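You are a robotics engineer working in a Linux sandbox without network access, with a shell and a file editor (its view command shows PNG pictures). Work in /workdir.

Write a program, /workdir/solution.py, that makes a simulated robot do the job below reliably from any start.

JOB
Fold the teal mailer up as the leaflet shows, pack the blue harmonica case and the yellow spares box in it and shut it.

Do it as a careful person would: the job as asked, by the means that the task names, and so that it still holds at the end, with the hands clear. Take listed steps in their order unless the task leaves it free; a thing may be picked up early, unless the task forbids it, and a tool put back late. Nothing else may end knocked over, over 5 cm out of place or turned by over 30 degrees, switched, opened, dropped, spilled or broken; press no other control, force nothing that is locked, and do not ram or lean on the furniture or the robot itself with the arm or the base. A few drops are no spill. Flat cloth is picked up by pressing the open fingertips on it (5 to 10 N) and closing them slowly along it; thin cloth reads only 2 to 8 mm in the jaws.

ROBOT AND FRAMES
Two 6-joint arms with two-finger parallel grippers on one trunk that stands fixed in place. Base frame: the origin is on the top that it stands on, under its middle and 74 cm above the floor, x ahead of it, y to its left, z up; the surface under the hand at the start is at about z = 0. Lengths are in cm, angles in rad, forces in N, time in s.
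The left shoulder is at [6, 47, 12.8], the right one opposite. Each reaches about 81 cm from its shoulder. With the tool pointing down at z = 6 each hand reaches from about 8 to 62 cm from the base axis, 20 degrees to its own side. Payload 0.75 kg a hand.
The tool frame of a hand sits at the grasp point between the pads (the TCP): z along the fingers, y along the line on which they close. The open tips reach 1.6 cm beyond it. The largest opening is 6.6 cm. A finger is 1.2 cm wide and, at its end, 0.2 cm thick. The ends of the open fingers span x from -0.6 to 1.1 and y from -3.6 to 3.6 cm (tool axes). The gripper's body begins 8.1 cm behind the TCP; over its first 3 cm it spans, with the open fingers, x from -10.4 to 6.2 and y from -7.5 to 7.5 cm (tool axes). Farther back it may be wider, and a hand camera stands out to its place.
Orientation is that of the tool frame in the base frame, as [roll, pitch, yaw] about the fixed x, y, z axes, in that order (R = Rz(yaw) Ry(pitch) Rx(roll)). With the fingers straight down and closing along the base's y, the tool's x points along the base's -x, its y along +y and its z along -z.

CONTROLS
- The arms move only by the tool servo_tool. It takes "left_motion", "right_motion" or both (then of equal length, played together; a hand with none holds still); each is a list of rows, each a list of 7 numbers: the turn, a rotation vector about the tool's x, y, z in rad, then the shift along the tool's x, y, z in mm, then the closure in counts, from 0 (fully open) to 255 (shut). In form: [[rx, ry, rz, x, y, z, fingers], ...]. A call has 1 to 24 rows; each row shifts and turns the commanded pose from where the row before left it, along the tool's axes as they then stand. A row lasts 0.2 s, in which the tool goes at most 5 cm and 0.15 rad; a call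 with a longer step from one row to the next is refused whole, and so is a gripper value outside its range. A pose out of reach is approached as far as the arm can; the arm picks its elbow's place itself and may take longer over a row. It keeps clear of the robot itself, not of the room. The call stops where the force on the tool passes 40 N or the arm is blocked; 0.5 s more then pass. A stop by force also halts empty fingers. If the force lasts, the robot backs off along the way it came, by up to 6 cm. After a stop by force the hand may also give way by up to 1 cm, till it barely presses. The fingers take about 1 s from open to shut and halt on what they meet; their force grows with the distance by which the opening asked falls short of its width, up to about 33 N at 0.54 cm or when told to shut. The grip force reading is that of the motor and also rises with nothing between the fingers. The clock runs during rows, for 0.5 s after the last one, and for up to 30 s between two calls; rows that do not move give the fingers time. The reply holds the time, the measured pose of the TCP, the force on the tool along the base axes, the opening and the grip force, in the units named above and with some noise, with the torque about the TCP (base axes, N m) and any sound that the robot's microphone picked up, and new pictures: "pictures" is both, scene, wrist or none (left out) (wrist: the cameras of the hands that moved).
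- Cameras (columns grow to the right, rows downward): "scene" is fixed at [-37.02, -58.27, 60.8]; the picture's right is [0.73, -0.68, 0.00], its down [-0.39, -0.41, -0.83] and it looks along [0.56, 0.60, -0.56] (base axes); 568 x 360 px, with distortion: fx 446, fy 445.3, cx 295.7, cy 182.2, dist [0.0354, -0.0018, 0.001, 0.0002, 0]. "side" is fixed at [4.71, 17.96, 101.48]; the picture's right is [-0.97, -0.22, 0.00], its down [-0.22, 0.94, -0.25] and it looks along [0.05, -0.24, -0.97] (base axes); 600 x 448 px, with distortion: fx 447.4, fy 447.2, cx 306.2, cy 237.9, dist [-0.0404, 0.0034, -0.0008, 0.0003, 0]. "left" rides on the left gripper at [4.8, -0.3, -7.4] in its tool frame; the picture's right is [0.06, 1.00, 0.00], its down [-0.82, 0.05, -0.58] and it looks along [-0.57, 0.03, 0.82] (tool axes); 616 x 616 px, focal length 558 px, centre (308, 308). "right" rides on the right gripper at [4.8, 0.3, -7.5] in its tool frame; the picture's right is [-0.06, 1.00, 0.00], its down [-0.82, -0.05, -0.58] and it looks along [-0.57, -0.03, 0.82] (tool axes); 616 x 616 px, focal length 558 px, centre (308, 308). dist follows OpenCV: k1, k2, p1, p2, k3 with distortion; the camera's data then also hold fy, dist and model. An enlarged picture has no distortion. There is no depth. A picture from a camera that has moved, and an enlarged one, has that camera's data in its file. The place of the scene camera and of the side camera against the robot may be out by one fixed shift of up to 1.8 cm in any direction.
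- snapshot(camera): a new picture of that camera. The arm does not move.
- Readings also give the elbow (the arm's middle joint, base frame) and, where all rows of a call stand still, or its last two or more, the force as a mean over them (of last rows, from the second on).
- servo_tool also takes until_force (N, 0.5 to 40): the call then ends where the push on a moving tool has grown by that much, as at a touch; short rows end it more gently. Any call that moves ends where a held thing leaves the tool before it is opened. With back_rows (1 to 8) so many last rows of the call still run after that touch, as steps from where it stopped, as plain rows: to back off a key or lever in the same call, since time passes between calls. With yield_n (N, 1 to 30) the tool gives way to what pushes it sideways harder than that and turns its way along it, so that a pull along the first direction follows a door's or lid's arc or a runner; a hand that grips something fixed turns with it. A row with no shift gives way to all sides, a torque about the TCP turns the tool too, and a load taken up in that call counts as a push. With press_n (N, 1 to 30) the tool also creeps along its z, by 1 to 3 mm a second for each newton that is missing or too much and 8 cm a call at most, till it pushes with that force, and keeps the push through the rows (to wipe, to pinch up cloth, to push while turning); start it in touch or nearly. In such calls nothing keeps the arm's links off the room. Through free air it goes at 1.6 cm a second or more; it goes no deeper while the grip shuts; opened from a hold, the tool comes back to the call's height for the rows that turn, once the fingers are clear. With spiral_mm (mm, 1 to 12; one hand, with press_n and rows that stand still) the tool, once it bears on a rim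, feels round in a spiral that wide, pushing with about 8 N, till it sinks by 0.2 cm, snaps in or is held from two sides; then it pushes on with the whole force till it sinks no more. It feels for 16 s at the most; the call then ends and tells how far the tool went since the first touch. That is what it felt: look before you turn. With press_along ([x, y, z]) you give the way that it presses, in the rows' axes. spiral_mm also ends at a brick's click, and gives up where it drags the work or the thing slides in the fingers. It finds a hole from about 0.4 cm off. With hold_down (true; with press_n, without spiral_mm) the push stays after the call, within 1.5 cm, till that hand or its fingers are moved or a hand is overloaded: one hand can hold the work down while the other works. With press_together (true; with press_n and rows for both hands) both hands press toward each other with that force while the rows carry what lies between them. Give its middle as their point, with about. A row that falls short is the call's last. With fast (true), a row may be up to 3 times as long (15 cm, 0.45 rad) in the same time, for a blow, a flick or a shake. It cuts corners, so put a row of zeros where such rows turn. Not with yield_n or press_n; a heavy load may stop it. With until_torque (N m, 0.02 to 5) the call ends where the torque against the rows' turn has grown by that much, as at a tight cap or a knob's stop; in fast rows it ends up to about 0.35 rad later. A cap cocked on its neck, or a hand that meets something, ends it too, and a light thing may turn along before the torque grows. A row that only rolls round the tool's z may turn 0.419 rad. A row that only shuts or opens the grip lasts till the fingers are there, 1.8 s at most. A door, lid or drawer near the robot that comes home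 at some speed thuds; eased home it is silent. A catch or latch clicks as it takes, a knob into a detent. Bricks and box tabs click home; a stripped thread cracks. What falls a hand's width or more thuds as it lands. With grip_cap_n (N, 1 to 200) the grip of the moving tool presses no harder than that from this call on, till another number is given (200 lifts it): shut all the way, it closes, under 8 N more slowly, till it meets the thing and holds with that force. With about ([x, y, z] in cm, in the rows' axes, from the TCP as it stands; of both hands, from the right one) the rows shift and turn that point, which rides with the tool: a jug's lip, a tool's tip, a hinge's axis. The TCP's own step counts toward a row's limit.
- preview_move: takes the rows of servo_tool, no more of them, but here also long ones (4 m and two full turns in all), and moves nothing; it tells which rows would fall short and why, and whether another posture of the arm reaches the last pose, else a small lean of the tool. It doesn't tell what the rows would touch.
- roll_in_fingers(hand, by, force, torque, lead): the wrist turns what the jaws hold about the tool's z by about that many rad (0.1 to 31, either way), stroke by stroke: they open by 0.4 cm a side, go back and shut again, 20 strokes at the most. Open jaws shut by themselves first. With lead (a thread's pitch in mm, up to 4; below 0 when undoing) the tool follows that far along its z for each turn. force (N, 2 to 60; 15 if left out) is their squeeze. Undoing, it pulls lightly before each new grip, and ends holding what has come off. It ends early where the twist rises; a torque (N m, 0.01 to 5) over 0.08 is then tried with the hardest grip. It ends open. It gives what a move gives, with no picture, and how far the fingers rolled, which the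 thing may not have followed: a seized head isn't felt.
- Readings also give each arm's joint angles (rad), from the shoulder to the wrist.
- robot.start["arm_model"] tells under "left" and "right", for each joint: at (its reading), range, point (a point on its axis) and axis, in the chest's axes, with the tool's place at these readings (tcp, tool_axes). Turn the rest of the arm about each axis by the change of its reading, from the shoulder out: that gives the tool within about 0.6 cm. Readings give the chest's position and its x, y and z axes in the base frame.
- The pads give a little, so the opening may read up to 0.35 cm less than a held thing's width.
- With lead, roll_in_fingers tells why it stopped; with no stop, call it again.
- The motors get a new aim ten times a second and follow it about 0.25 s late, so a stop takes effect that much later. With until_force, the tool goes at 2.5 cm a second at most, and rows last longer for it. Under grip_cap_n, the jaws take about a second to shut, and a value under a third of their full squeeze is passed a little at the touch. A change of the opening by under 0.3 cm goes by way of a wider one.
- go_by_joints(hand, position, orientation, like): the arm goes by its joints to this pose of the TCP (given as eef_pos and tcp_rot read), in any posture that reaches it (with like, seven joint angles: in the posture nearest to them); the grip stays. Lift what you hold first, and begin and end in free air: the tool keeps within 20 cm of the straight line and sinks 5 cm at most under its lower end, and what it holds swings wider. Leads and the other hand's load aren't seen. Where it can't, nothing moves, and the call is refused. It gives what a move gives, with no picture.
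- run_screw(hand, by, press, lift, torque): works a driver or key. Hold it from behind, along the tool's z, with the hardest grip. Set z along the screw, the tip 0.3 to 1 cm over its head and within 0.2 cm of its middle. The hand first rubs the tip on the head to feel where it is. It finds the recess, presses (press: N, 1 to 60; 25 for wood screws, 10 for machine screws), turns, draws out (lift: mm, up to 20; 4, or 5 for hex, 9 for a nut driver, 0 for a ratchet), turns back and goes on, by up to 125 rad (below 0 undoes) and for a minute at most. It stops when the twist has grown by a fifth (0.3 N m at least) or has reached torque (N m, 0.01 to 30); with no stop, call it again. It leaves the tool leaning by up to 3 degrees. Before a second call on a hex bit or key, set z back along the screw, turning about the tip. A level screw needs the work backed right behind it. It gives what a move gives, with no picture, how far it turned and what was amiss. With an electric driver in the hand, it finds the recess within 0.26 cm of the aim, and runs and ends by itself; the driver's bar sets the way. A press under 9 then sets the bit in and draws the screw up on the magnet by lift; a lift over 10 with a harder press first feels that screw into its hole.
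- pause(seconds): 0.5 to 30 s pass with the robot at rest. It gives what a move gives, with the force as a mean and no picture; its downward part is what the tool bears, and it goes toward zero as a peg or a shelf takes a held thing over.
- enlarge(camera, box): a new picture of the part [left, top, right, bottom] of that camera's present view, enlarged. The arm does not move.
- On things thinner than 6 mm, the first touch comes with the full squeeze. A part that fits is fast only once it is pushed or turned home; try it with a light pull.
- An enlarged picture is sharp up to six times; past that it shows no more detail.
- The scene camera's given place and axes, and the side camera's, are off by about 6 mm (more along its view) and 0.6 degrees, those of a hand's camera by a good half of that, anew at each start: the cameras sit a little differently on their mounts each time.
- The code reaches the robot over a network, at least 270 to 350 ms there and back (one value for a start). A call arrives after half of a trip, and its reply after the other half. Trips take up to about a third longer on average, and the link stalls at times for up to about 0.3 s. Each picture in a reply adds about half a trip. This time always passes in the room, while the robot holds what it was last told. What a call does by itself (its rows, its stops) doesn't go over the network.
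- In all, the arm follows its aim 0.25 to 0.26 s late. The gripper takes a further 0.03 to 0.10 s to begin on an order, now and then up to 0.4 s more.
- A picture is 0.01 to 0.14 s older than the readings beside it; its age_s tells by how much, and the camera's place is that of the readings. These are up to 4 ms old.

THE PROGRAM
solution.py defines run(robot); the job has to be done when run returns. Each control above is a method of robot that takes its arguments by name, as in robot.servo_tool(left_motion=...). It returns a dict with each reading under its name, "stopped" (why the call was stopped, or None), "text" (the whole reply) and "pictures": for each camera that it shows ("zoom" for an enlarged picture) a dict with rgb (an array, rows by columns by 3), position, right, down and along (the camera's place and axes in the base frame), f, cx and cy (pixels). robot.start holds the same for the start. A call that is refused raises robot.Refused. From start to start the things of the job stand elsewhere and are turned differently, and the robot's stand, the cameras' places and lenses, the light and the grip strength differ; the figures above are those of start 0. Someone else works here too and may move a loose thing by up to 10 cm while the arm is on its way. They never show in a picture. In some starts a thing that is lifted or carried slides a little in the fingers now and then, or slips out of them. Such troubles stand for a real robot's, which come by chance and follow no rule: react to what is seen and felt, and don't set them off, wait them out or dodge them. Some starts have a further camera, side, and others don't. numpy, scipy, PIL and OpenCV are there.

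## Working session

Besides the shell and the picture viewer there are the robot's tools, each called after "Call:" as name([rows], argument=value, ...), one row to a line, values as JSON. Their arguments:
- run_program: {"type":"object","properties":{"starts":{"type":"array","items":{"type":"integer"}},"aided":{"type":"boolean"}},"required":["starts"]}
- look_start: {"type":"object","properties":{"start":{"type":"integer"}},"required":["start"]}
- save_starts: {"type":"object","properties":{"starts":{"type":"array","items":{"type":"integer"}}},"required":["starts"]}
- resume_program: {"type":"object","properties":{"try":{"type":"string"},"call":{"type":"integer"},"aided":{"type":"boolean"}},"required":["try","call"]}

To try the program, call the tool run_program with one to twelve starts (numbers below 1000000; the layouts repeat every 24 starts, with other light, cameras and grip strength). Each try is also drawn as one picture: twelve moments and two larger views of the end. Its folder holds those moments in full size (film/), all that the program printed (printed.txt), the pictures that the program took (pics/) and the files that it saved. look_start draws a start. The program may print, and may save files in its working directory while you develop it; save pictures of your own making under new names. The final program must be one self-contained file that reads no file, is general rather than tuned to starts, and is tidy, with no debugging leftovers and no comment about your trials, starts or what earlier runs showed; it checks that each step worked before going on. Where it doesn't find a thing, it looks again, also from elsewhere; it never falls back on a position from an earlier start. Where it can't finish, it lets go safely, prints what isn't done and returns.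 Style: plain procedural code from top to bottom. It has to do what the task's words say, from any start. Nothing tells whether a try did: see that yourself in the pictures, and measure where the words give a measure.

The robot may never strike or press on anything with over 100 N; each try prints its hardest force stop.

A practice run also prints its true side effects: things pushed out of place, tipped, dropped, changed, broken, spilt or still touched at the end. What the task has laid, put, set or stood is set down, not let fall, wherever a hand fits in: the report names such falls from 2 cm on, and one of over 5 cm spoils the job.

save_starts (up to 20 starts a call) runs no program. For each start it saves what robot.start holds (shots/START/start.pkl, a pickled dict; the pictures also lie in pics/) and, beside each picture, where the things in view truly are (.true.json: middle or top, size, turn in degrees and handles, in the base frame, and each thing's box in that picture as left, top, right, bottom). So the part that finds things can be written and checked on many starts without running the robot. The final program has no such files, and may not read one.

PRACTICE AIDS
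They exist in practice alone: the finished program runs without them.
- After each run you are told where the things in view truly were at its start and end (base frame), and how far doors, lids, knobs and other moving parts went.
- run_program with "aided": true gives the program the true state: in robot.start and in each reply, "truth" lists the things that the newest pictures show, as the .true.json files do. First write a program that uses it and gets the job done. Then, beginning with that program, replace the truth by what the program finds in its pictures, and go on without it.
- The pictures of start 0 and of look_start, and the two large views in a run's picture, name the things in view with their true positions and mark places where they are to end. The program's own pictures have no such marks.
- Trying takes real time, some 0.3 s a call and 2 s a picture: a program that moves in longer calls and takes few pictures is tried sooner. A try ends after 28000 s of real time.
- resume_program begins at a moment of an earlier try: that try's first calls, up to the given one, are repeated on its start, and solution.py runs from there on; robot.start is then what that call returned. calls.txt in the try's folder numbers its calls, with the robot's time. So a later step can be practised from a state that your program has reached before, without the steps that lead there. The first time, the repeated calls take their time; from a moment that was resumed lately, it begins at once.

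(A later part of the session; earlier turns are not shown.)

```bash
cd /workdir && cat src/a_geom.py src/b_card.py src/c_arm.py src/d_way.py
```

```text
"""Folds the teal mailer, packs the two goods into it and shuts it.

Lengths are in cm, angles of the card and the tool in degrees, joint angles in rad.
A hand's position is that of its fingertips. The mailer's own axes are u (toward
the lid), v (to the left of that) and z, from the middle of its floor.
"""
import re

import cv2
import numpy as np
from scipy import ndimage
from scipy.optimize import least_squares
from scipy.sparse.csgraph import dijkstra
from scipy.spatial import ConvexHull, cKDTree
from scipy.spatial.transform import Rotation

HANDS = ('left', 'right')
SIDE = {'left': 1, 'right': -1}
OTHER = {'left': 'right', 'right': 'left'}


class Failed(Exception):
    pass


def need(condition, trouble):
    if not condition:
        raise Failed(trouble)


# ---------------------------------------------------------------- geometry

def vec(*figures):
    return np.array(figures, float)


def sind(a):
    return np.sin(np.radians(a))


def cosd(a):
    return np.cos(np.radians(a))


def unit(v):
    return np.asarray(v, float) / np.linalg.norm(v)


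def turn_x(a):
    c, s = np.cos(a), np.sin(a)
    return np.array([[1, 0, 0], [0, c, -s], [0, s, c]])


def turn_y(a):
    c, s = np.cos(a), np.sin(a)
    return np.array([[c, 0, s], [0, 1, 0], [-s, 0, c]])


def turn_z(a):
    c, s = np.cos(a), np.sin(a)
    return np.array([[c, -s, 0], [s, c, 0], [0, 0, 1]])


def turn(vector):
    return cv2.Rodrigues(np.array(vector, float))[0]


def turn_between(R0, R1):
    return Rotation.from_matrix(R0.T @ R1).as_rotvec()


def lean(azimuth, elevation, roll):
    """Tool axes with the wrist in that direction from the tips; at roll 0 the camera is underneath."""
    a, e, r = np.radians([azimuth, 90 - elevation, roll])
    return turn_z(a) @ turn_y(e) @ turn_z(r) @ np.diag([1., -1, -1])


# ---------------------------------------------------------------- the card

CARD = 0.3
HALF_U, HALF_V, INNER_V, WALL = 5.65, 10.32, 9.47, 7.3
EAR_V, LID_V, LID_U, TUCK_U = 10.0, 9.2, 12.95, 23.92


def mirrored(half):
    return half + [(u, -v) for u, v in half[::-1]]


def oblong(u0, u1, v0, v1):
    return [(u0, v0), (u1, v0), (u1, v1), (u0, v1)]


def cut_panels():
    """name: (parent, point on the crease, axis of the crease, outline), all in the flat blank."""
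    panels = {
        'floor': (None, None, None, oblong(-HALF_U, HALF_U, -HALF_V, HALF_V)),
        'front': ('floor', (-HALF_U, 0), (0, 1), mirrored(
            [(-HALF_U, EAR_V), (-LID_U, EAR_V), (-LID_U, 1.1), (-12.2, 0.8), (-11.85, 0.01)])),
        'back': ('floor', (HALF_U, 0), (0, -1), oblong(HALF_U, LID_U, -EAR_V, EAR_V)),
        'lid': ('back', (LID_U, 0), (0, -1), oblong(LID_U, TUCK_U, -LID_V, LID_V)),
        'tuck': ('lid', (TUCK_U, 0), (0, -1), mirrored(
            [(TUCK_U, 8.72), (28.2, 8.72), (29.1, 8.55), (29.85, 8.05), (30.35, 7.3), (30.52, 6.4)]))}
    ear = [(5.95, EAR_V), (5.95, 14.8), (6.35, 15.2), (11.1, 15.2), (12.5, 12.8), (12.7, EAR_V)]
    wing = [(13.2, LID_V), (13.3, 10.1), (13.65, 11.1), (14.25, 12.2), (15.1, 13.3), (16.3, 14.45),
            (17.8, 15.55), (20.95, 15.55), (23.2, LID_V)]
    for side, s in SIDE.items():
        for name, parent, v, outline in (
                ('back ear', 'back', EAR_V, ear),
                ('front ear', 'front', EAR_V, [(-u, v) for u, v in ear]),
                ('wing', 'lid', LID_V, wing),
                ('outer', 'floor', HALF_V, oblong(-5.75, 5.75, HALF_V, 17.62)),
                ('top', side + ' outer', 17.62, oblong(-5.35, 5.35, 17.62, 18.3)),
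                ('inner', side + ' top', 18.3, [(-5.33, 18.3), (5.33, 18.3), (5.05, 25.4), (-5.05, 25.4)])):
            panels[f'{side} {name}'] = (parent, (0, s * v), (s, 0), [(a, s * b) for a, b in outline])
    return panels


PANELS = cut_panels()
HULLS = {name: ConvexHull(panel[3]).equations for name, panel in PANELS.items()}

# What is known so far: the mailer's place (x, y, heading), the angle of each of its creases,
# each arm's errors (six joint zeros, then its foot's shift) and each camera's (shift, then turn).
KNOWN = {}


def box_frame(place=None):
    x, y, heading = KNOWN['place'] if place is None else place
    return turn_z(np.radians(heading)), np.array([x, y, 0.])


def panel_frames(folds):
    """For each panel the turn and shift from the flat blank's mid-plane to the mailer's axes, with those folds changed."""
    frames = {'floor': (np.eye(3), np.array([0, 0, CARD / 2]))}
    for name, (parent, point, axis, _) in list(PANELS.items())[1:]:
        R, t = frames[parent]
        point = np.array([*point, 0.])
        H = turn(np.radians(folds.get(name, KNOWN[name])) * np.array([*axis, 0.]))
        frames[name] = (R @ H, t + R @ (point - H @ point))
    return frames


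def on_panel(name, folds, point):
    R, t = panel_frames(folds)[name]
    return R @ point + t


# ---------------------------------------------------------------- the arms

TIP, OPEN = 1.6, 6.6
SHOULDER = {hand: np.array([6, 47 * s, 12.8]) for hand, s in SIDE.items()}
UPPER_ARM, ELBOW_KINK, FOREARM, HAND = np.hypot(30, 6), np.arctan2(6, 30), 30.0, 21.6
LOW = np.array([-3.054, -1.815, 0.035, -3.054, -1.832, -3.054])
HIGH = np.array([3.054, 1.221, 3.106, 3.054, 2.199, 3.054])
SLACK = np.array([2.5, 17, 7, 3.5, 4, 3.5]) / 1000
STIFFNESS = np.array([145, 200, 330, 100, 133, 30]) * 100.0
AS_READ = np.zeros(9)
ARM = {hand: {} for hand in HANDS}
LAST = {}


def forward(hand, q, error=None):
    """Fingertips, tool axes, and a point on and the axis of each joint, as they truly are at those readings."""
    error = KNOWN[hand + ' arm'] if error is None else error
    m, q, shoulder = -SIDE[hand], q + error[:6], SHOULDER[hand] + error[6:]
    base = turn_z(m * q[0])
    upper = base @ turn_y(q[1])
    elbow = shoulder + upper @ [6, 0, 30]
    fore = upper @ turn_y(q[2] - np.pi / 2)
    wrist = elbow + FOREARM * fore[:, 0]
    rolled = fore @ turn_x(m * q[3])
    bent = rolled @ turn_y(q[4])
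    R = bent @ turn_x(m * q[5]) @ turn_y(np.pi / 2)
    points = [shoulder, shoulder, elbow, wrist, wrist, wrist]
    axes = [m * base[:, 2], base[:, 1], base[:, 1], m * fore[:, 0], rolled[:, 1], m * bent[:, 0]]
    return wrist + HAND * R[:, 2], R, np.array(points), np.array(axes)


def inverse(hand, tip, R, near=None, error=None):
    """The joints' readings for that pose; of the two postures of the wrist the one nearer to `near`."""
    error = KNOWN[hand + ' arm'] if error is None else error
    m, shoulder = -SIDE[hand], SHOULDER[hand] + error[6:]
    w = tip - HAND * R[:, 2] - shoulder
    d = min(np.linalg.norm(w), UPPER_ARM + FOREARM - 0.01)
    yaw = np.arctan2(w[1], w[0])
    rise = np.arccos((UPPER_ARM ** 2 + d * d - FOREARM ** 2) / (2 * UPPER_ARM * d))
    q1 = np.arctan2(np.hypot(w[0], w[1]), w[2]) - rise - ELBOW_KINK
    q2 = np.pi - np.arccos((UPPER_ARM ** 2 + FOREARM ** 2 - d * d) / (2 * UPPER_ARM * FOREARM)) + ELBOW_KINK
    M = (turn_z(yaw) @ turn_y(q1 + q2 - np.pi / 2)).T @ R @ turn_y(-np.pi / 2)
    both = [np.array([m * yaw, q1, q2, m * np.arctan2(s * M[1, 0], -s * M[2, 0]),
                      s * np.arccos(np.clip(M[0, 0], -1, 1)), m * np.arctan2(s * M[0, 1], s * M[0, 2])]) - error[:6]
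            for s in (1, -1)]
    return both[0] if near is None else min(both, key=lambda q: np.abs(q - near).sum())


def read_joints(hand):
    R = Rotation.from_euler('xyz', LAST[hand + '_tcp_rot']).as_matrix()
    return inverse(hand, LAST[hand + '_eef_pos'] + TIP * R[:, 2], R, np.delete(LAST[hand + '_joint angles'], 2), AS_READ)


def hand_pose(hand):
    return forward(hand, read_joints(hand))[:2]


def take_over(hand, opening):
    """Go on from where the arm is read to be."""
    arm, q = ARM[hand], read_joints(hand)
    arm.update(sent=forward(hand, q, AS_READ)[:2], q=q, aim=(*hand_pose(hand), opening, np.zeros(3)),
               lag=np.zeros(6), travel=np.zeros(6), trim=np.zeros(6), adrift=True)


def command_for(hand, aim):
    """The pose to ask for: the aim, led by as much as friction, sag and the wanted push will hold the arm back."""
    arm = ARM[hand]
    tip, R, _, push = aim
    q = inverse(hand, tip, R, arm['q'])
    step = q - arm['q']
    lag = np.clip(arm['lag'] + step / 0.002, -1, 1)
    travel = np.where(np.abs(lag) < 1, 0, arm['travel'] * (lag == arm['lag']) + np.abs(step))
    trim = arm['trim'] * np.exp(-np.abs(step).max() / 0.3) * np.clip(1 - np.abs(lag - arm['lag']), 0, 1)
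    _, _, points, axes = forward(hand, q)
    strain = np.sum(axes * np.cross(tip - points, push), axis=1) / STIFFNESS
    arm.update(q=q, aim=aim, lag=lag, travel=travel, trim=trim)
    return forward(hand, q + SLACK * lag + trim + arm['sag'] + strain, AS_READ)[:2]


def anchor(robot, hand):
    """Rows are steps from the robot's own commanded pose, which a stop leaves unknown: give it a known one."""
    arm, q = ARM[hand], read_joints(hand)
    tip, R = forward(hand, q + arm['sag'], AS_READ)[:2]
    try:
        LAST.update(robot.go_by_joints(hand=hand, position=(tip - TIP * R[:, 2]).tolist(), like=np.insert(q, 2, 0).tolist(),
                                       orientation=Rotation.from_matrix(R).as_euler('xyz').tolist()))
        arm.update(sent=(tip, R), adrift=bool(LAST['stopped']))
    except robot.Refused:
        pass


def step_between(pose0, pose1):
    (tip0, R0), (tip1, R1) = pose0, pose1
    return turn_between(R0, R1), R0.T @ (tip1 - TIP * R1[:, 2] - tip0 + TIP * R0[:, 2])


def in_reach(robot, hand, aims):
    poses = [ARM[hand]['sent']] + [forward(hand, inverse(hand, *aim[:2]), AS_READ)[:2] for aim in aims]
    rows = [[*swing.tolist(), *(10 * shift).tolist(), 0] for swing, shift in map(step_between, poses, poses[1:])]
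    return 'fall short' not in robot.preview_move(**{hand + '_motion': rows})['text']


def rows_for(aims):
    """The rows that take the hands to their next aims: one, or as many as the step's length needs."""
    steps, rows = {}, {}
    for hand, aim in aims.items():
        before, ARM[hand]['sent'] = ARM[hand]['sent'], command_for(hand, aim)
        steps[hand] = step_between(before, ARM[hand]['sent'])
    n = 1 + int(max(max(np.linalg.norm(a) / 0.148, np.linalg.norm(b) / 4.9) for a, b in steps.values()))
    for hand, (swing, shift) in steps.items():
        fingers = round(255 * (1 - aims[hand][2] / OPEN))
        rows[hand] = [[float(x) for x in (*(swing / n), *(turn(-swing * i / n) @ shift * 10 / n), fingers)]
                      for i in range(n)]
    return rows


def play(robot, tracks, **options):
    """Send each hand's aims, a row apart. False if a hand was stopped on the way."""
    rows, source = {hand: [] for hand in tracks}, []
    for hand in tracks:
        if ARM[hand]['adrift']:
            anchor(robot, hand)
    for k, aims in enumerate(zip(*tracks.values())):
        for hand, more in rows_for(dict(zip(tracks, aims))).items():
            rows[hand] += more
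        source += [k] * len(more)
    for first in range(0, len(source), 24):
        LAST.update(robot.servo_tool(**{h + '_motion': r[first:first + 24] for h, r in rows.items()}, **options))
        text, stopped = LAST['text'], LAST['stopped']
        if stopped or 'out of reach' in text:
            row = re.search(r'stopped in row (\d+)', text)
            k = source[min(first + (int(row[1]) if row else 24), len(source)) - 1]
            resting = {hand: ARM[hand]['aim'] for hand in HANDS if stopped and hand not in tracks}
            for hand, aim in {**resting, **{hand: track[k] for hand, track in tracks.items()}}.items():
                take_over(hand, aim[2])
            for hand, aim in resting.items():
                if np.any(aim[3]):
                    play(robot, {hand: [(*aim[:3], 0.7 * aim[3])] * 2})
            harmless = not stopped or any(f'({hand} hand)' in text for hand in resting) \
                or 'left the tool' in text and not LAST.get('carrying')
            return harmless and play(robot, {hand: track[k + 1:] for hand, track in tracks.items()}, **options)
    return True


def learn_sag(hand):
    """After a free move: note how far each joint that has moved well hangs behind."""
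    arm = ARM[hand]
    miss = arm['q'] - read_joints(hand)
    gain = np.where(arm['travel'] > 0.015, [.3, .6, .4, .2, .3, .2], 0)
    arm['sag'] = np.clip(arm['sag'] + gain * miss, -0.02, 0.02)


def between(hand, start, q0, goal, by_joints):
    """The poses from one aim to the next, as a function of the share gone."""
    q1 = inverse(hand, *goal[:2])
    swing = turn_between(start[1], goal[1])
    return lambda t: (start[0] + t * (goal[0] - start[0]),
                      forward(hand, q0 + t * (q1 - q0))[1] if by_joints else start[1] @ turn(t * swing),
                      goal[2], start[3] + t * (goal[3] - start[3]))


def move(robot, ways, speed=15, by_joints=False, **options):
    """Take each hand through its list of aims (tips, axes, opening, push), in step with the other hand."""
    tracks = {hand: [ARM[hand]['aim']] for hand in ways}
    for k in range(max(map(len, ways.values()))):
        paths, rows = {}, 1
        for hand, way in ways.items():
            start, goal = tracks[hand][-1], way[min(k, len(way) - 1)]
            paths[hand] = between(hand, start, inverse(hand, *start[:2]), goal, by_joints)
            axes = [paths[hand](t)[1] for t in np.linspace(0, 1, 9)]
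            swing = 8 * max(np.linalg.norm(turn_between(a, b)) for a, b in zip(axes, axes[1:]))
            rows = max(rows, np.linalg.norm(goal[0] - start[0]) / (0.2 * speed), swing / 0.115)
        rows = int(np.ceil(rows - 1e-6))
        for hand in ways:
            tracks[hand] += [paths[hand](i / rows) for i in range(1, rows + 1)]
    return play(robot, {hand: track[1:] for hand, track in tracks.items()}, **options)


def settle(robot, *hands, within=0.15):
    """Work off what the arms still miss their aims by."""
    for _ in range(3):
        off = [h for h in hands if np.linalg.norm(hand_pose(h)[0] - ARM[h]['aim'][0]) > within and LAST[h + '_ft_force'][2] < 16]
        if not off:
            return
        for hand in off:
            arm = ARM[hand]
            miss = arm['q'] - read_joints(hand)
            lag = np.where(np.abs(miss) > 0.002, np.sign(miss), arm['lag'])
            arm.update(trim=np.where(np.abs(lag - arm['lag']) < 0.5, arm['trim'] + 0.9 * miss, 0), lag=lag)
        play(robot, {hand: [ARM[hand]['aim']] * 2 for hand in off})


def bear_down(robot, hand, reading):
    """Press on the bench till the force reads that much; the joints' friction takes a third of it."""
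    for _ in range(5):
        tip, R, opening, push = ARM[hand]['aim']
        missing = reading - LAST[hand + '_ft_force'][2]
        if abs(missing) < 3:
            return
        play(robot, {hand: [(tip, R, opening, push - (0, 0, min(missing, 12)))] * 2})


def aim_at(point, R, opening=0.0, push=(0, 0, 0), finger=0):
    """An aim from figures in the mailer's axes; with `finger` (1 or -1) the point is that finger's tip."""
    B, origin = box_frame()
    return origin + B @ (point - R @ [0.3, finger * (opening / 2 + 0.1), 0]), B @ R, opening, B @ push


def carried(hand, place):
    """The aim that takes the mailer, as the hand now has hold of it, to that place."""
    tip, R, opening, push = ARM[hand]['aim']
    (B0, origin0), (B1, origin1) = box_frame(), box_frame(place)
    return origin1 + B1 @ B0.T @ (tip - origin0), B1 @ B0.T @ R, opening, push


def drawn_back(aim, length):
    return aim[0] - length * aim[1][:, 2], aim[1], aim[2], np.zeros(3)


def width(hand):
    return LAST[hand + '_width']


def shifted(hand, shift=(0, 0, 0), opening=None):
    """The hand's present aim, moved along the base's axes and without any push."""
    tip, R, now, _ = ARM[hand]['aim']
    return tip + shift, R, now if opening is None else opening, np.zeros(3)



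# ---------------------------------------------------------------- free ways

KEEP_OUT = np.array([[(-8, 14, -9), (28, 38, 3.2)],       # where the tray with the goods may stand
                     [(17, 32, -9), (52, 58, 15)],        # the bench's left end
                     [(17, -90, -9), (52, -49, 6)]])      # the bench's right end
SHELVES = 51.5                                            # the y at which an elbow meets the shelves on the left


def shell(x, y, back, step=1.3):
    """Points on the faces of a block, in tool axes from the fingertips."""
    grid = np.stack(np.meshgrid(*[np.linspace(a, b, 2 + int((b - a) / step)) for a, b in (x, y, back)],
                                indexing='ij'), -1)
    outside = np.ones(grid.shape[:3], bool)
    outside[1:-1, 1:-1, 1:-1] = False
    return grid[outside] * [1, 1, -1]


GRIPPER = np.vstack([shell((-2.3, 2.3), (-7.5, 7.5), (9.2, 11.3)), shell((4.1, 6.2), (-1.5, 1.5), (8.7, 10.5)),
                     shell((-11.7, -6.5), (-2.2, 2.2), (11.2, 15.3), 2), shell((-6, -3), (-2.2, 2.2), (11.5, 13), 2),
                     shell((-4, 2.5), (-3.5, 3.5), (12, 23), 2.5)])
FINGER = np.array([(x, y, -back) for back, thick in ((0, 0.15), (1.3, 0.7), (2.7, 1.3), (4, 1.85), (5.5, 2.4), (7, 2.6))
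                   for x in (-0.2 - 0.35 * back, 0.85 + 0.28 * back) for y in (0, thick)])


def hand_points(hand, q, opening):
    tip, R, joints, axes = forward(hand, q)
    finger = FINGER + [0, opening / 2, 0]
    ring = [3.3 * (cosd(a) * axes[2] + sind(a) * np.cross(axes[2], axes[3])) for a in range(0, 360, 60)]
    forearm = (np.linspace(joints[2], joints[3], 10)[:, None] + ring).reshape(-1, 3)
    return np.vstack([tip + np.vstack([finger, finger * [1, -1, 1], GRIPPER]) @ R.T, forearm])


def gaps_to_card(points):
    B, origin = box_frame()
    points, gaps = (points - origin) @ B, np.full(len(points), 4.0)
    for name, (R, t) in panel_frames({}).items():
        close = np.flatnonzero(np.abs((points - t) @ R[:, 2]) < 4)
        local, edges = (points[close] - t) @ R, HULLS[name]
        beside = np.max(local[:, :2] @ edges[:, :2].T + edges[:, 2], axis=1, initial=0)
        gaps[close] = np.minimum(gaps[close], np.hypot(beside, local[:, 2]))
    return gaps


def clearances(hand, aims):
    """For each aim, how near the hand comes to the card, the room, the other arm or the end of a joint."""
    joints = np.array([inverse(hand, *aim[:2]) for aim in aims])
    P = np.vstack([hand_points(hand, q, aim[2]) for q, aim in zip(joints, aims)])
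    x, y, z = P.T
    other = ARM[OTHER[hand]]
    gaps = np.min([
        z, gaps_to_card(P),
        np.hypot(x + 0.27 * np.maximum(z - 8, 0), y) - np.where(z < 10, 6, 3.5),
        np.hypot(x - 6, np.abs(y) - 47) - np.where(z < 3, 11, np.where(z < 20, 7.5, -9)),
        np.max([y - 19, z - 27, 40 + 0.55 * z - x], axis=0),
        *[np.maximum(low - P, P - high).max(axis=1) for low, high in KEEP_OUT],
        cKDTree(hand_points(OTHER[hand], other['q'], other['aim'][2])).query(P, distance_upper_bound=6)[0] - 1.5,
    ], axis=0).reshape(len(aims), -1).min(axis=1)
    tips, _, points, _ = map(np.array, zip(*[forward(hand, q) for q in joints]))
    short = np.linalg.norm(tips - [aim[0] for aim in aims], axis=1)
    return np.min([gaps, SHELVES - points[:, 2, 1], 15 * np.minimum(joints - LOW, HIGH - joints).min(axis=1),
                   12 * (joints[:, 4] - 0.1), 12 * (2.85 - joints[:, 2]), 4 - 20 * short], axis=0)


def toll(gaps):
    return 1 + 1000 * np.exp(-3 * np.maximum(gaps, -0.5))


def free_way(hand, goal):
    """The cheapest way over a net of poses round both ends; nearness to anything makes a stretch dear."""
    start = (*ARM[hand]['aim'][:3], np.zeros(3))
    B, s = box_frame()[0], SIDE[hand]
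    turning = between(hand, start, inverse(hand, *start[:2]), goal, True)
    near = [B @ d for d in ((0, 0, 4), (0, 5 * s, 2), (-4, 0, 3))]
    far = [B @ d for d in ((0, 0, 10), (0, 9 * s, 6), (-6, 0, 11), (-5, 7 * s, 11), (0, 15 * s, 9), (5, 9 * s, 12),
                           (-3, 3 * s, 19))]
    poses = []
    for end in (start, goal):
        poses += [(end[0] + d, *end[1:]) for d in near + [-7 * end[1][:, 2]]]
        poses += [(end[0] + d, turning(t)[1], *end[2:]) for d in far for t in (0, 0.5, 1)]
    poses = [start, goal] + [pose for pose, gap in zip(poses, clearances(hand, poses)) if gap > 0.6]
    joints, tips = np.array([inverse(hand, *pose[:2]) for pose in poses]), np.array([pose[0] for pose in poses])
    lengths = 1 + np.linalg.norm(tips[:, None] - tips, axis=2) + 10 * np.abs(joints[:, None] - joints)[..., 3:].max(axis=2)
    costs, known = lengths.copy(), set()
    while True:
        after, route = dijkstra(costs, indices=1, return_predecessors=True)[1], [0]
        while route[-1] != 1:
            route.append(after[route[-1]])
        fresh = [leg for leg in zip(route, route[1:]) if leg not in known]
        if not fresh:
            return [poses[k] for k in route[1:]]
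        a, b = fresh[-(len(known) % 2)]
        path = between(hand, poses[a], joints[a], poses[b], True)
        shares = np.linspace(0, 1, 2 + int(lengths[a, b] / 1.6), endpoint=False)
        costs[a, b] = costs[b, a] = lengths[a, b] * toll(clearances(hand, [path(t + shares[1] / 2) for t in shares])).mean()
        known.add((a, b))


def travel(robot, hand, goal):
    if np.any(ARM[hand]['aim'][3]):
        move(robot, {hand: [shifted(hand), shifted(hand, (0, 0, 1.5))]}, speed=4)
    for _ in range(2):
        if move(robot, {hand: free_way(hand, goal)}, speed=20, by_joints=True):
            if np.linalg.norm(hand_pose(hand)[0] - goal[0]) < 1.3:
                return learn_sag(hand)
            take_over(hand, goal[2])
```

```bash
cd /workdir && cat src/f_start.py src/g_hold.py
```

```text
# ---------------------------------------------------------------- finding the blank

# Views from which each arm's errors show best: spot on the blank, lean of the tool, distance of the camera.
SURVEY = {'right': [((7, -13), (-180, 40, -90), 32), ((13, -10), (-75, 90, 30), 32), ((7, 13), (-135, 70, 30), 26),
                    ((7, -13), (0, 50, 150), 20), ((7, 13), (-30, 50, 150), 32), ((22, 0), (-105, 30, 180), 32)],
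          'left': [((13, 10), (90, 30, -150), 32), ((7, -13), (75, 40, 120), 32), ((7, 13), (45, 40, 90), 32),
                   ((7, 13), (75, 70, -60), 26), ((7, 13), (135, 50, -90), 32), ((7, 13), (90, 70, 30), 32)]}
BENCH = np.array([(x, y, 0.) for x in range(-8, 40) for y in range(-46, 46)])


def aim_camera(hand, point, R, distance):
    place, axes = MOUNT[hand]
    return point - R @ (place + distance * axes[:, 2]), R, OPEN, np.zeros(3)


def park(robot, hand):
    s = SIDE[hand]
    travel(robot, hand, (vec(27, 28 * s - 9, 19), lean(90 * s, 80, 0), OPEN, np.zeros(3)))


def park_hands(robot):
    for hand in HANDS:
        park(robot, hand)


def search_blank(views):
    """Try the flat blank, turned every way, on the teal that the views show on the bench."""
    teal = sum(pixels_of(view['teal'], project(view, KNOWN, BENCH)[0]) for view in views) > 0.5
    if teal.sum() < 200:
        return False
    KNOWN['place'] = np.median(BENCH[teal], axis=0)
    spreads = {'place': vec(4, 4, 12)}
    tries = [climb(lambda x: card_votes(views, varied(spreads, x)), vec(-1.5 * cosd(a), -1.5 * sind(a), a / 12),
                   (1, 0.5, 0.25)) for a in range(-180, 180, 30)]
    x, area = max(tries, key=lambda found: found[1])
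    KNOWN.update(varied(spreads, x))
    return area > 400


def calibrate(views):
    """Fit the arms' and the cameras' errors together with the flat blank's place."""
    for hand in HANDS:
        fit_fingers(hand, [view for view in views if view['camera'] == hand])
    spreads = {'place': vec(3, 3, 3), **{hand + ' arm': np.repeat((0.025, 0.25), (6, 3)) for hand in HANDS}}
    close = [view for view in views if view['camera'] in HANDS]
    x = climb(lambda x: card_votes(close, varied(spreads, x)) - 5 * x @ x, np.zeros(21), (1, 0.5, 0.25))[0]
    spreads.update({camera + ' camera': np.repeat((0.1, 0.006) if camera in HANDS else (1.3, 0.01), 3) for camera in CAMERAS})
    fitting, seen = fit_edges(views, spreads, np.r_[x, np.zeros(6 * len(CAMERAS))], (4, 3, 2, 2, 1.5, 1, 0.7, 0.5, 0.4, 0.4))
    return fitting > max(400, 0.85 * seen)


def find_mailer(robot):
    fixed = [camera for camera in CAMERAS if camera not in HANDS]
    for attempt in range(3):
        KNOWN.update({key: 0 * value for key, value in KNOWN.items()})
        park_hands(robot)
        if not search_blank([take_view(robot, camera, BENCH) for camera in (CAMERAS if attempt else fixed)]):
            continue
        views = []
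        for hand, survey in SURVEY.items():
            B, origin = box_frame()
            for spot, leaning, distance in survey:
                aim = aim_camera(hand, origin + B @ vec(*spot, 0), lean(*leaning), distance)
                if clearances(hand, [aim])[0] > 2:
                    travel(robot, hand, aim)
                    views.append(take_view(robot, hand, None))
            park(robot, hand)
        if calibrate(views + all_views(robot, card_points())):
            return
    raise Failed('the flat mailer is not to be seen clearly')


# ---------------------------------------------------------------- holding the card and lifting its flaps

END = {'back': 1, 'front': -1}


def pin(robot, hand, spot, R, opening, reading=24):
    """Press the card onto the bench at that spot."""
    travel(robot, hand, aim_at((*spot, 1.5), R, opening))
    settle(robot, hand, within=0.4)
    move(robot, {hand: [aim_at((*spot, 0.5), R, opening, (0, 0, -force)) for force in (0, 7)]}, speed=3)
    bear_down(robot, hand, reading)


def slide(robot, hands, place, *folds):
    stations = np.linspace(KNOWN['place'], place, 4)[1:]
    move(robot, {hand: [carried(hand, station) for station in stations] for hand in hands}, speed=6)
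    KNOWN['place'] = vec(*place)
    look(robot, *folds)


def flap_aim(flap, angle, beyond, elevation, opening, up=0.0, force=0):
    """The outer fingertip that far beyond the free edge of a flap (crease point, direction, length, tool's roll)."""
    crease, azimuth, length, roll = flap
    R = lean(azimuth, elevation, roll)
    way = vec(cosd(azimuth) * cosd(angle), sind(azimuth) * cosd(angle), sind(angle))
    return aim_at(vec(*crease, 0.05 + up) + (length + beyond) * way, R, opening, (0, 0, -force), -np.sign(R[2, 1]))


def shut(aim):
    return aim[0], aim[1], 0.0, aim[3]


def pry(robot, hand, flap):
    """Press one fingertip against the edge of a flat flap and swing it up, so that it stays a little raised."""
    travel(robot, hand, flap_aim(flap, 0, 0.7, 80, OPEN, 3))
    move(robot, {hand: [flap_aim(flap, 0, 0.7, 80, OPEN, 1)]})
    settle(robot, hand, within=0.25)
    move(robot, {hand: [flap_aim(flap, 0, 0.7, 80, OPEN, 0, 3), flap_aim(flap, 0, -0.1, 80, OPEN, 0, 2)]}, speed=3)
    move(robot, {hand: [shut(flap_aim(flap, 0, -0.3, 80, 5, 0, 2))] * 2}, speed=1, grip_cap_n=6)
    if width(hand) < 3.8:
        move(robot, {hand: [flap_aim(flap, 0, 1, 80, OPEN, 0.5)] * 3}, speed=3, grip_cap_n=200)
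        return
    move(robot, {hand: [shut(flap_aim(flap, a, a / 150 - 0.35, 80, 5)) for a in (3, 12, 24, 36, 48, 50, 50, 50)]})
    move(robot, {hand: [flap_aim(flap, 50, 0.7, 80, OPEN)] * 2}, speed=5, grip_cap_n=200)


def pick_up_flap(robot, hand, flap, pinch):
    """Pry the flap, slip a finger under it, raise it and pinch it."""
    for _ in range(4):
        pry(robot, hand, flap)
        move(robot, {hand: [flap_aim(flap, 0, 1.1, 48, OPEN, up) for up in (3, 0.45)]}, by_joints=True)
        settle(robot, hand, within=0.25)
        under = [flap_aim(flap, a, -1.1, 48, OPEN, 0.45 * (a == 0)) for a in (0, 20, 35, 48)]
        if move(robot, {hand: under + [flap_aim(flap, 48, -2.4, 50, 3.5)]}, speed=4):
            move(robot, {hand: pinch()}, speed=3)
            if width(hand) > 0.1:
                return
        look(robot)
    raise Failed('a flap does not come up from the bench')


# ---------------------------------------------------------------- front and back walls

def square_up(robot):
    """Drag the blank by its middle to where both hands reach it, and turn it straight between them."""
    place, leans = vec(9, -17.5, 0), {'left': lean(80, 52, 0), 'right': lean(-80, 85, 0)}
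    approach(robot, lambda: {'right': aim_at((7.5, 0, 3), leans['right'])})
    for _ in range(8):
        heading = KNOWN['place'][2]
        centred = place + (7.5 - 7.5 * cosd(heading), -7.5 * sind(heading) - min(abs(heading) / 10, 2), heading)
        if np.all(np.abs(KNOWN['place'] - place) < (1, 1, 4)):
            break
        if abs(heading) < 4 or np.linalg.norm(centred - KNOWN['place']) > 3:
            goal, spots = centred, {'right': (7.5, 0)}
        else:
            goal, spots = place, {'right': (9, -8.5), 'left': (9, 8.5)}
        for hand, spot in spots.items():
            pin(robot, hand, spot, leans[hand], 0, 21)
        slide(robot, spots, goal + 0.15 * (goal - KNOWN['place']))
        move(robot, {hand: [shifted(hand), shifted(hand, (0, 0, 2))] for hand in spots}, speed=4)
    need(np.all(np.abs(KNOWN['place'] - place) < (3, 3, 12)), 'the blank does not slide')


def ear_grip(wall, ear, slant=40, opening=0.0, finger=0):
    """The left hand on the left back ear, with the back wall and the ear at those angles."""
    R, t = panel_frames({'back': wall, 'left back ear': ear})['left back ear']
    return aim_at(t + R @ (9, 12.8, -0.25 * abs(finger)), R @ lean(90 - slant, 0, 90), opening, finger=finger)


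def raise_back_wall(robot):
    """Lift the wall by its ear, carry the blank forward by it, and bend the wall far over so that it stays up."""
    travel(robot, 'left', aim_at((9, 17, 8), lean(90, 65, 90), OPEN))
    pin(robot, 'right', (9.5, -5), lean(-90, 65, 0), OPEN)
    look(robot)
    under = -np.sign(lean(90, 45, 90)[2, 1])
    pick_up_flap(robot, 'left', ((9, EAR_V), 90, 5.2, 90), lambda: [ear_grip(0, 55, 0, 3.5, under)]
                 + [ear_grip(0, 55, 40, w, under) for w in (3.5, 2.5, 1.5, 0.6)] + [ear_grip(0, 55)] * 3)
    travel(robot, 'right', aim_at((12, -19, 7), lean(-60, 60, 0), OPEN))
    move(robot, {'left': [ear_grip(a, 55 - a / 6.5) for a in range(5, 66, 5)]}, speed=4)

    KNOWN['place'] = led_to = vec(27.3, -18, 6)
    move(robot, {'left': [ear_grip(65, ear) for ear in range(45, -1, -5)], 'right': [shifted('right', (0, -2, 6))]}, speed=8)
    swung = lambda a, opening=0: ear_grip(a, np.interp(a, (65, 90, 110, 130, 150), (0, -15, -32, -45, -50)), 40, opening)
    move(robot, {'left': [swung(a) for a in range(68, 161, 4)]}, speed=5)
    KNOWN.update({'back': 143, 'left back ear': -40, 'place': led_to + (-2.8, 0.6, -11)})
    look(robot, 'back', 'left back ear')
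    need(width('left') > 0.1 and KNOWN['back'] > 120, 'the back wall slipped from the fingers')

    behind = lambda a, up: aim_at(on_panel('back', {'back': a}, (HALF_U + 5.8, -4, -0.25)) + (0, 0, up), lean(-60, 65, -30))
    travel(robot, 'right', behind(KNOWN['back'] - 2, 2))
    move(robot, {'right': [behind(157, 0)]}, speed=3)
    robot.pause(seconds=3)
    move(robot, {'right': [behind(143, 3)]}, speed=6)
    pin(robot, 'right', (1, -17.3), lean(-55, 52, 0), 0)

    lies_at = KNOWN['place']
    KNOWN['place'] = led_to + 0.36 * (lies_at - led_to)
    move(robot, {'left': [swung(a) for a in range(152, 127, -4)]}, speed=5, grip_cap_n=10)
    move(robot, {'left': [swung(a) for a in range(124, 107, -4)]}, speed=5, grip_cap_n=4)
    easing = [swung(a, w) for a, w in ((106, 0.6), (102, 1), (98, 1.5), (94, 2), (90, 3), (90, 4))]
    move(robot, {'left': easing + [drawn_back(easing[-1], 5)]}, speed=5, grip_cap_n=200)
    KNOWN.update({'back': 86, 'left back ear': -10, 'right back ear': -15, 'place': lies_at})
    look(robot, 'back', 'lid', 'left back ear', 'right back ear')
    need(KNOWN['back'] > 70, 'the back wall does not stay up')


def front_push(angle, force=0, gap=0.0):
    """The right hand's shut tips on the outside of the front wall, just below its edge."""
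    way, steep = lambda a: vec(-cosd(a), 0, sind(a)), max(angle, 70)
    point = (-HALF_U, 8, CARD / 2) + WALL * way(angle) - 1.3 * way(steep) + (0.3 + gap) * way(steep - 90)
    point[2] = max(point[2], 0.7)
    return aim_at(point, lean(205, np.interp(angle, (40, 100), (45, 54)), 60), 0, force * way(angle + 90))


def raise_front_wall(robot):
    pin(robot, 'left', (0, 13.5), lean(90, 43, 0), OPEN)
    slide(robot, HANDS, (25.5, -20, 0))
    for _ in range(6):
        if KNOWN['front'] < 15:
            pry(robot, 'right', ((-HALF_U, 8.6), 180, WALL, 90))
            KNOWN['front'] = 20
        else:
            start = int(KNOWN['front'])
            pin(robot, 'left', (1, 16), lean(90, 45, 0), OPEN)
            travel(robot, 'right', front_push(start + 7, gap=2.5))
            move(robot, {'right': [front_push(start - 8, gap=1)]}, speed=6)
            settle(robot, 'right', within=0.3)
            move(robot, {'right': [front_push(a) for a in range(start - 8, 150, 5)] + [front_push(150, 12)]}, speed=6)
            robot.pause(seconds=6)
            move(robot, {'right': [front_push(a) for a in range(150, 84, -10)] + [front_push(80, gap=1.5)]}, speed=8)
            KNOWN.update({'front': 87, 'left front ear': -12, 'right front ear': -12})
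        look(robot, 'front', 'back', 'lid')
        if KNOWN['front'] > 74:
            return
    raise Failed('the front wall does not stay up')


# ---------------------------------------------------------------- ears and side walls

# The tool's lean while it sweeps an ear in, at the ear's angles -30, 5, 40, 75, 110 and 150.
SWEEP = {'left back': [(70, 45, -40), (90, 40, -15), (95, 45, 0), (95, 50, 20), (120, 50, 10), (140, 50, -10)],
         'left front': [(85, 47, -15), (82, 42, -5), (82, 40, 15), (82, 40, 10), (85, 35, 20), (85, 32, 30)],
         'right back': [(-100, 45, 40), (-90, 35, 10), (-85, 35, 10), (-100, 35, 0), (-110, 35, -15), (-120, 35, -15)],
         'right front': [(-85, 45, 15), (-85, 40, 5), (-90, 40, -15), (-90, 40, -10), (-95, 35, -20), (-85, 32, -30)]}


def ear_push(hand, wall, angle, aside=0):
    ear = f'{hand} {wall} ear'
    R = lean(*[np.interp(angle, (-30, 5, 40, 75, 110, 150), column) for column in zip(*SWEEP[f'{hand} {wall}'])])
    height = np.interp(angle, (35, 95), (2, 3.5))
    point = on_panel(ear, {ear: angle}, (END[wall] * (HALF_U + height), SIDE[hand] * (EAR_V + 3.9), -0.5))
    return aim_at(point + (0, SIDE[hand] * aside, aside / 4), R)


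def fold_ears(robot, hand):
    """Sweep each ear of that side far in; it springs back to about square."""
    ears = {wall: f'{hand} {wall} ear' for wall in END}
    for _ in range(4):
        travel(robot, hand, watching(hand))
        look(robot, 'back', 'lid', 'front', *ears.values())
        outside = [wall for wall, ear in ears.items() if KNOWN[ear] < 68]
        if not outside:
            return
        for wall in outside:
            start = int(KNOWN[ears[wall]]) - 25
            travel(robot, hand, ear_push(hand, wall, start, 3.5))
            move(robot, {hand: [ear_push(hand, wall, a) for a in (*range(start, 150, 10), 150)]}, speed=6)
            robot.pause(seconds=3)
            move(robot, {hand: [ear_push(hand, wall, a) for a in range(140, 59, -20)]}, speed=8)
            KNOWN[ears[wall]] = 82
    raise Failed(f'the {hand} ears do not stay in')


def side_grip(hand, outer, bend, opening=0.0):
    """The hand on the inner wall's end; while it is open, its lower finger lies against the card."""
    s, folds = SIDE[hand], {hand + ' outer': outer, hand + ' top': bend / 2, hand + ' inner': bend / 2}
    R, loose = lean(90 * s, outer + bend, 90 * s), opening > 0
    return aim_at(on_panel(hand + ' inner', folds, (-3, 23.1 * s, -0.25 * loose)), R, opening, finger=-np.sign(R[2, 1]) * loose)


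def pick_up_side(robot, hand):
    s = SIDE[hand]
    pick_up_flap(robot, hand, ((-3, 18.3 * s), 90 * s, 7.35, 90 * s),
                 lambda: [side_grip(hand, 0, 50, w) for w in (3.5, 2.5, 1.5, 0.6, 0, 0, 0)])


def lift_side(robot, hand):
    """Bend the pinched side up far enough for a finger to get behind it."""
    move(robot, {hand: [side_grip(hand, a, 50 - a / 2) for a in (*range(5, 70, 5), *[70] * 10)]}, speed=6)
    tip, R, _, push = side_grip(hand, 45, 22)
    lowering = [side_grip(hand, 60, 18), side_grip(hand, 50, 20)] + [(tip, R, w, push) for w in (0, 2.5, 2.5, 2.5)]
    move(robot, {hand: lowering + [drawn_back(lowering[-1], 4)]}, speed=6)
    KNOWN.update({hand + ' outer': 38, hand + ' top': 20})
    look(robot, hand + ' outer', hand + ' top')
    need(KNOWN[hand + ' outer'] > 20, f'the {hand} side does not stay raised')


def nudge_back_wall(robot):
    """Set the back wall upright, so that its ear lies low enough for the side to roll over it."""
    behind = lambda a: aim_at(on_panel('back', {'back': a}, (HALF_U + 11.5, 10.5, -0.45)), lean(60, 40, -50))
    for target in (92, 100, 110):
        travel(robot, 'left', behind(min(58, KNOWN['back'] - 15)))
        move(robot, {'left': [behind(75), behind(target)]}, speed=4)
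        move(robot, {'left': [behind(70)]}, speed=6)
        KNOWN['back'] = 86
        look(robot, 'back', 'lid')
        if KNOWN['back'] > 82:
            return


def roll_push(hand, outer, bend, reach=None, gap=0.25):
    """One fingertip on the inner wall's back, that far from its crease; in the end the other is outside the outer wall."""
    s, top = SIDE[hand], min(0.6 * bend, 80)
    folds = {hand + ' outer': outer, hand + ' top': top, hand + ' inner': bend - top}
    point = on_panel(hand + ' inner', folds, (-1.3, s * (18.3 + (reach or np.interp(bend, (100, 170), (5.2, 6)))), -gap))
    R = lean(90 * s, 62 if reach else np.interp(bend, (95, 145), (62, 90)), -90 * s)
    return aim_at(point, R, OPEN if reach else min(OPEN, 10.6 - s * point[1]), finger=-np.sign(s * R[1, 1]))


def cradle(hand, outer, aside=0):
    """The outer finger under a side that has sprung open again, the other over its bent inner wall."""
    s = SIDE[hand]
    point = on_panel(hand + ' outer', {hand + ' outer': outer}, (-1.3, s * np.interp(outer, (60, 90), (16.2, 14.5)), -0.3))
    R = lean(90 * s, np.interp(outer, (60, 90), (53, 64)), -90 * s)
    return aim_at(point + (0, s * aside, aside / 4), R, OPEN, finger=np.sign(s * R[1, 1]))


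def wall_foot(hand, z=1.3, opening=0.0, elevation=90, force=0):
    s = SIDE[hand]
    return aim_at((-1.3, 10.05 * s, z), lean(90 * s, elevation, -90 * s), opening, (0, 0, -force))


def pinch_wall_foot(robot, hand):
    travel(robot, hand, wall_foot(hand, 9.5, 5))
    move(robot, {hand: [wall_foot(hand, 1.5, 5)]}, speed=8)
    settle(robot, hand, within=0.25)
    move(robot, {hand: [wall_foot(hand, 1.4)] * 5})


def roll_over(robot, hand):
    """Raise the outer wall and roll the inner one over the ears; a push close to the narrow top bends its crease too."""
    outer = KNOWN[hand + ' outer']
    if KNOWN[hand + ' top'] + KNOWN[hand + ' inner'] > 72:
        travel(robot, hand, cradle(hand, min(outer, 55) - 5, 4))
        way = [cradle(hand, a) for a in np.linspace(min(outer, 55) - 5, 90, 6)]
    else:
        travel(robot, hand, roll_push(hand, min(outer - 8, 40), 20, 4.6, 1))
        way = [roll_push(hand, a, 30, 1.2) for a in range(50, 91, 10)]
        way += [roll_push(hand, 90, a, reach) for a, reach in ((50, 1.3), (70, 1.5), (90, 1.8), (110, 2.2), (115, 3.4))]
    return (move(robot, {hand: way}, speed=5)
            and move(robot, {hand: [roll_push(hand, 90, a) for a in range(110, 151, 10)]}, speed=3)
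            and move(robot, {hand: [roll_push(hand, 90, a) for a in range(155, 176, 5)] + [wall_foot(hand)] * 3}, speed=2))


def roll_side(robot, hand):
    """Roll the side over, squeeze and rock it so that its tabs find their slots, and press them home from above."""
    s, outer, LAST['heard'] = SIDE[hand], hand + ' outer', ''
    on_top = lambda z, force=0: aim_at((-2, 9.8 * s, z), lean(90 * s, 85, -45 * s), 0, (0, 0, -force))
    for _ in range(4):
        if KNOWN[outer] > 78:
            pinch_wall_foot(robot, hand)
        if KNOWN[outer] > 78 or roll_over(robot, hand):
            move(robot, {hand: [wall_foot(hand, 1.1, 0, a, 6) for a in (97, 88, 97, 90)]}, speed=2)
        opened = shifted(hand, opening=5)
        move(robot, {hand: [opened] * 4 + [drawn_back(opened, 8.5)]}, speed=8)
        KNOWN.update({f'{hand} {name}': 90 for name in ('outer', 'top', 'inner', 'back ear', 'front ear')})
        travel(robot, hand, on_top(9))
        look(robot, outer, 'back')
        if KNOWN[outer] <= 78:
            KNOWN.update({hand + ' top': 35, hand + ' inner': 70})
            look(robot, outer, hand + ' inner')
            continue
        KNOWN[outer] = 90
        move(robot, {hand: [on_top(8.5)]})
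        settle(robot, hand, within=0.2)
        move(robot, {hand: [on_top(7.6)] + [on_top(7.6, force) for force in (4, 8, 12, 12, 12, 12)]}, speed=3)
        move(robot, {hand: [on_top(7.6), on_top(9.5)]}, speed=4)
        if 'click' in LAST['heard']:
            return
    need(KNOWN[outer] > 78, f'the tabs of the {hand} wall do not go home')


def build_left_wall(robot):
    front = lambda z, opening, out=0: aim_at((-HALF_U - out, -5.5, z), lean(-90, 70, 180), opening)
    travel(robot, 'right', front(9.5, 3.5, 0.6))
    move(robot, {'right': [front(5, 3.5, 0.4), front(4.8, 3.5)]}, speed=6)
    settle(robot, 'right', within=0.2)
    move(robot, {'right': [front(4.8, w) for w in (2.5, 1.5, 0.6, 0, 0)] + [front(4.6, 0)]})
    need(width('right') > 0.1, 'the front wall is not in the fingers')
    KNOWN['front'] = 90
    travel(robot, 'left', watching('left'))
    slide(robot, ['right'], (23, -17, 0))
    fold_ears(robot, 'left')
    pick_up_side(robot, 'left')
    lift_side(robot, 'left')
    nudge_back_wall(robot)
    roll_side(robot, 'left')
    pinch_wall_foot(robot, 'left')
    need(0.5 < width('left') < 1.3, 'the left wall is not in the fingers')
    move(robot, {'left': [wall_foot('left', force=5)] * 2})
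    move(robot, {'right': [shifted('right', opening=3.5)] * 4 + [shifted('right', (0, -2, 7), 3.5)]})


def build_right_wall(robot):
    """The left hand holds the finished wall, and tips the mailer a little so that the flat side's edge can be caught."""
    look(robot, 'back', 'front')
    slide(robot, ['left'], (26, -3, 6))
    fold_ears(robot, 'right')
    move(robot, {'left': [wall_foot('left', elevation=86, force=2)] * 2})
    pick_up_side(robot, 'right')
    move(robot, {'left': [wall_foot('left', force=5)] * 2})
    lift_side(robot, 'right')
    slide(robot, ['left'], (26, -3, -10))
    roll_side(robot, 'right')
    park(robot, 'right')
    slide(robot, ['left'], (24.5, -1.5, 0), 'back', 'front')
    move(robot, {'left': [shifted('left', opening=4)] * 3 + [shifted('left', (-0.7, 0, 8.5), 4)]})
```

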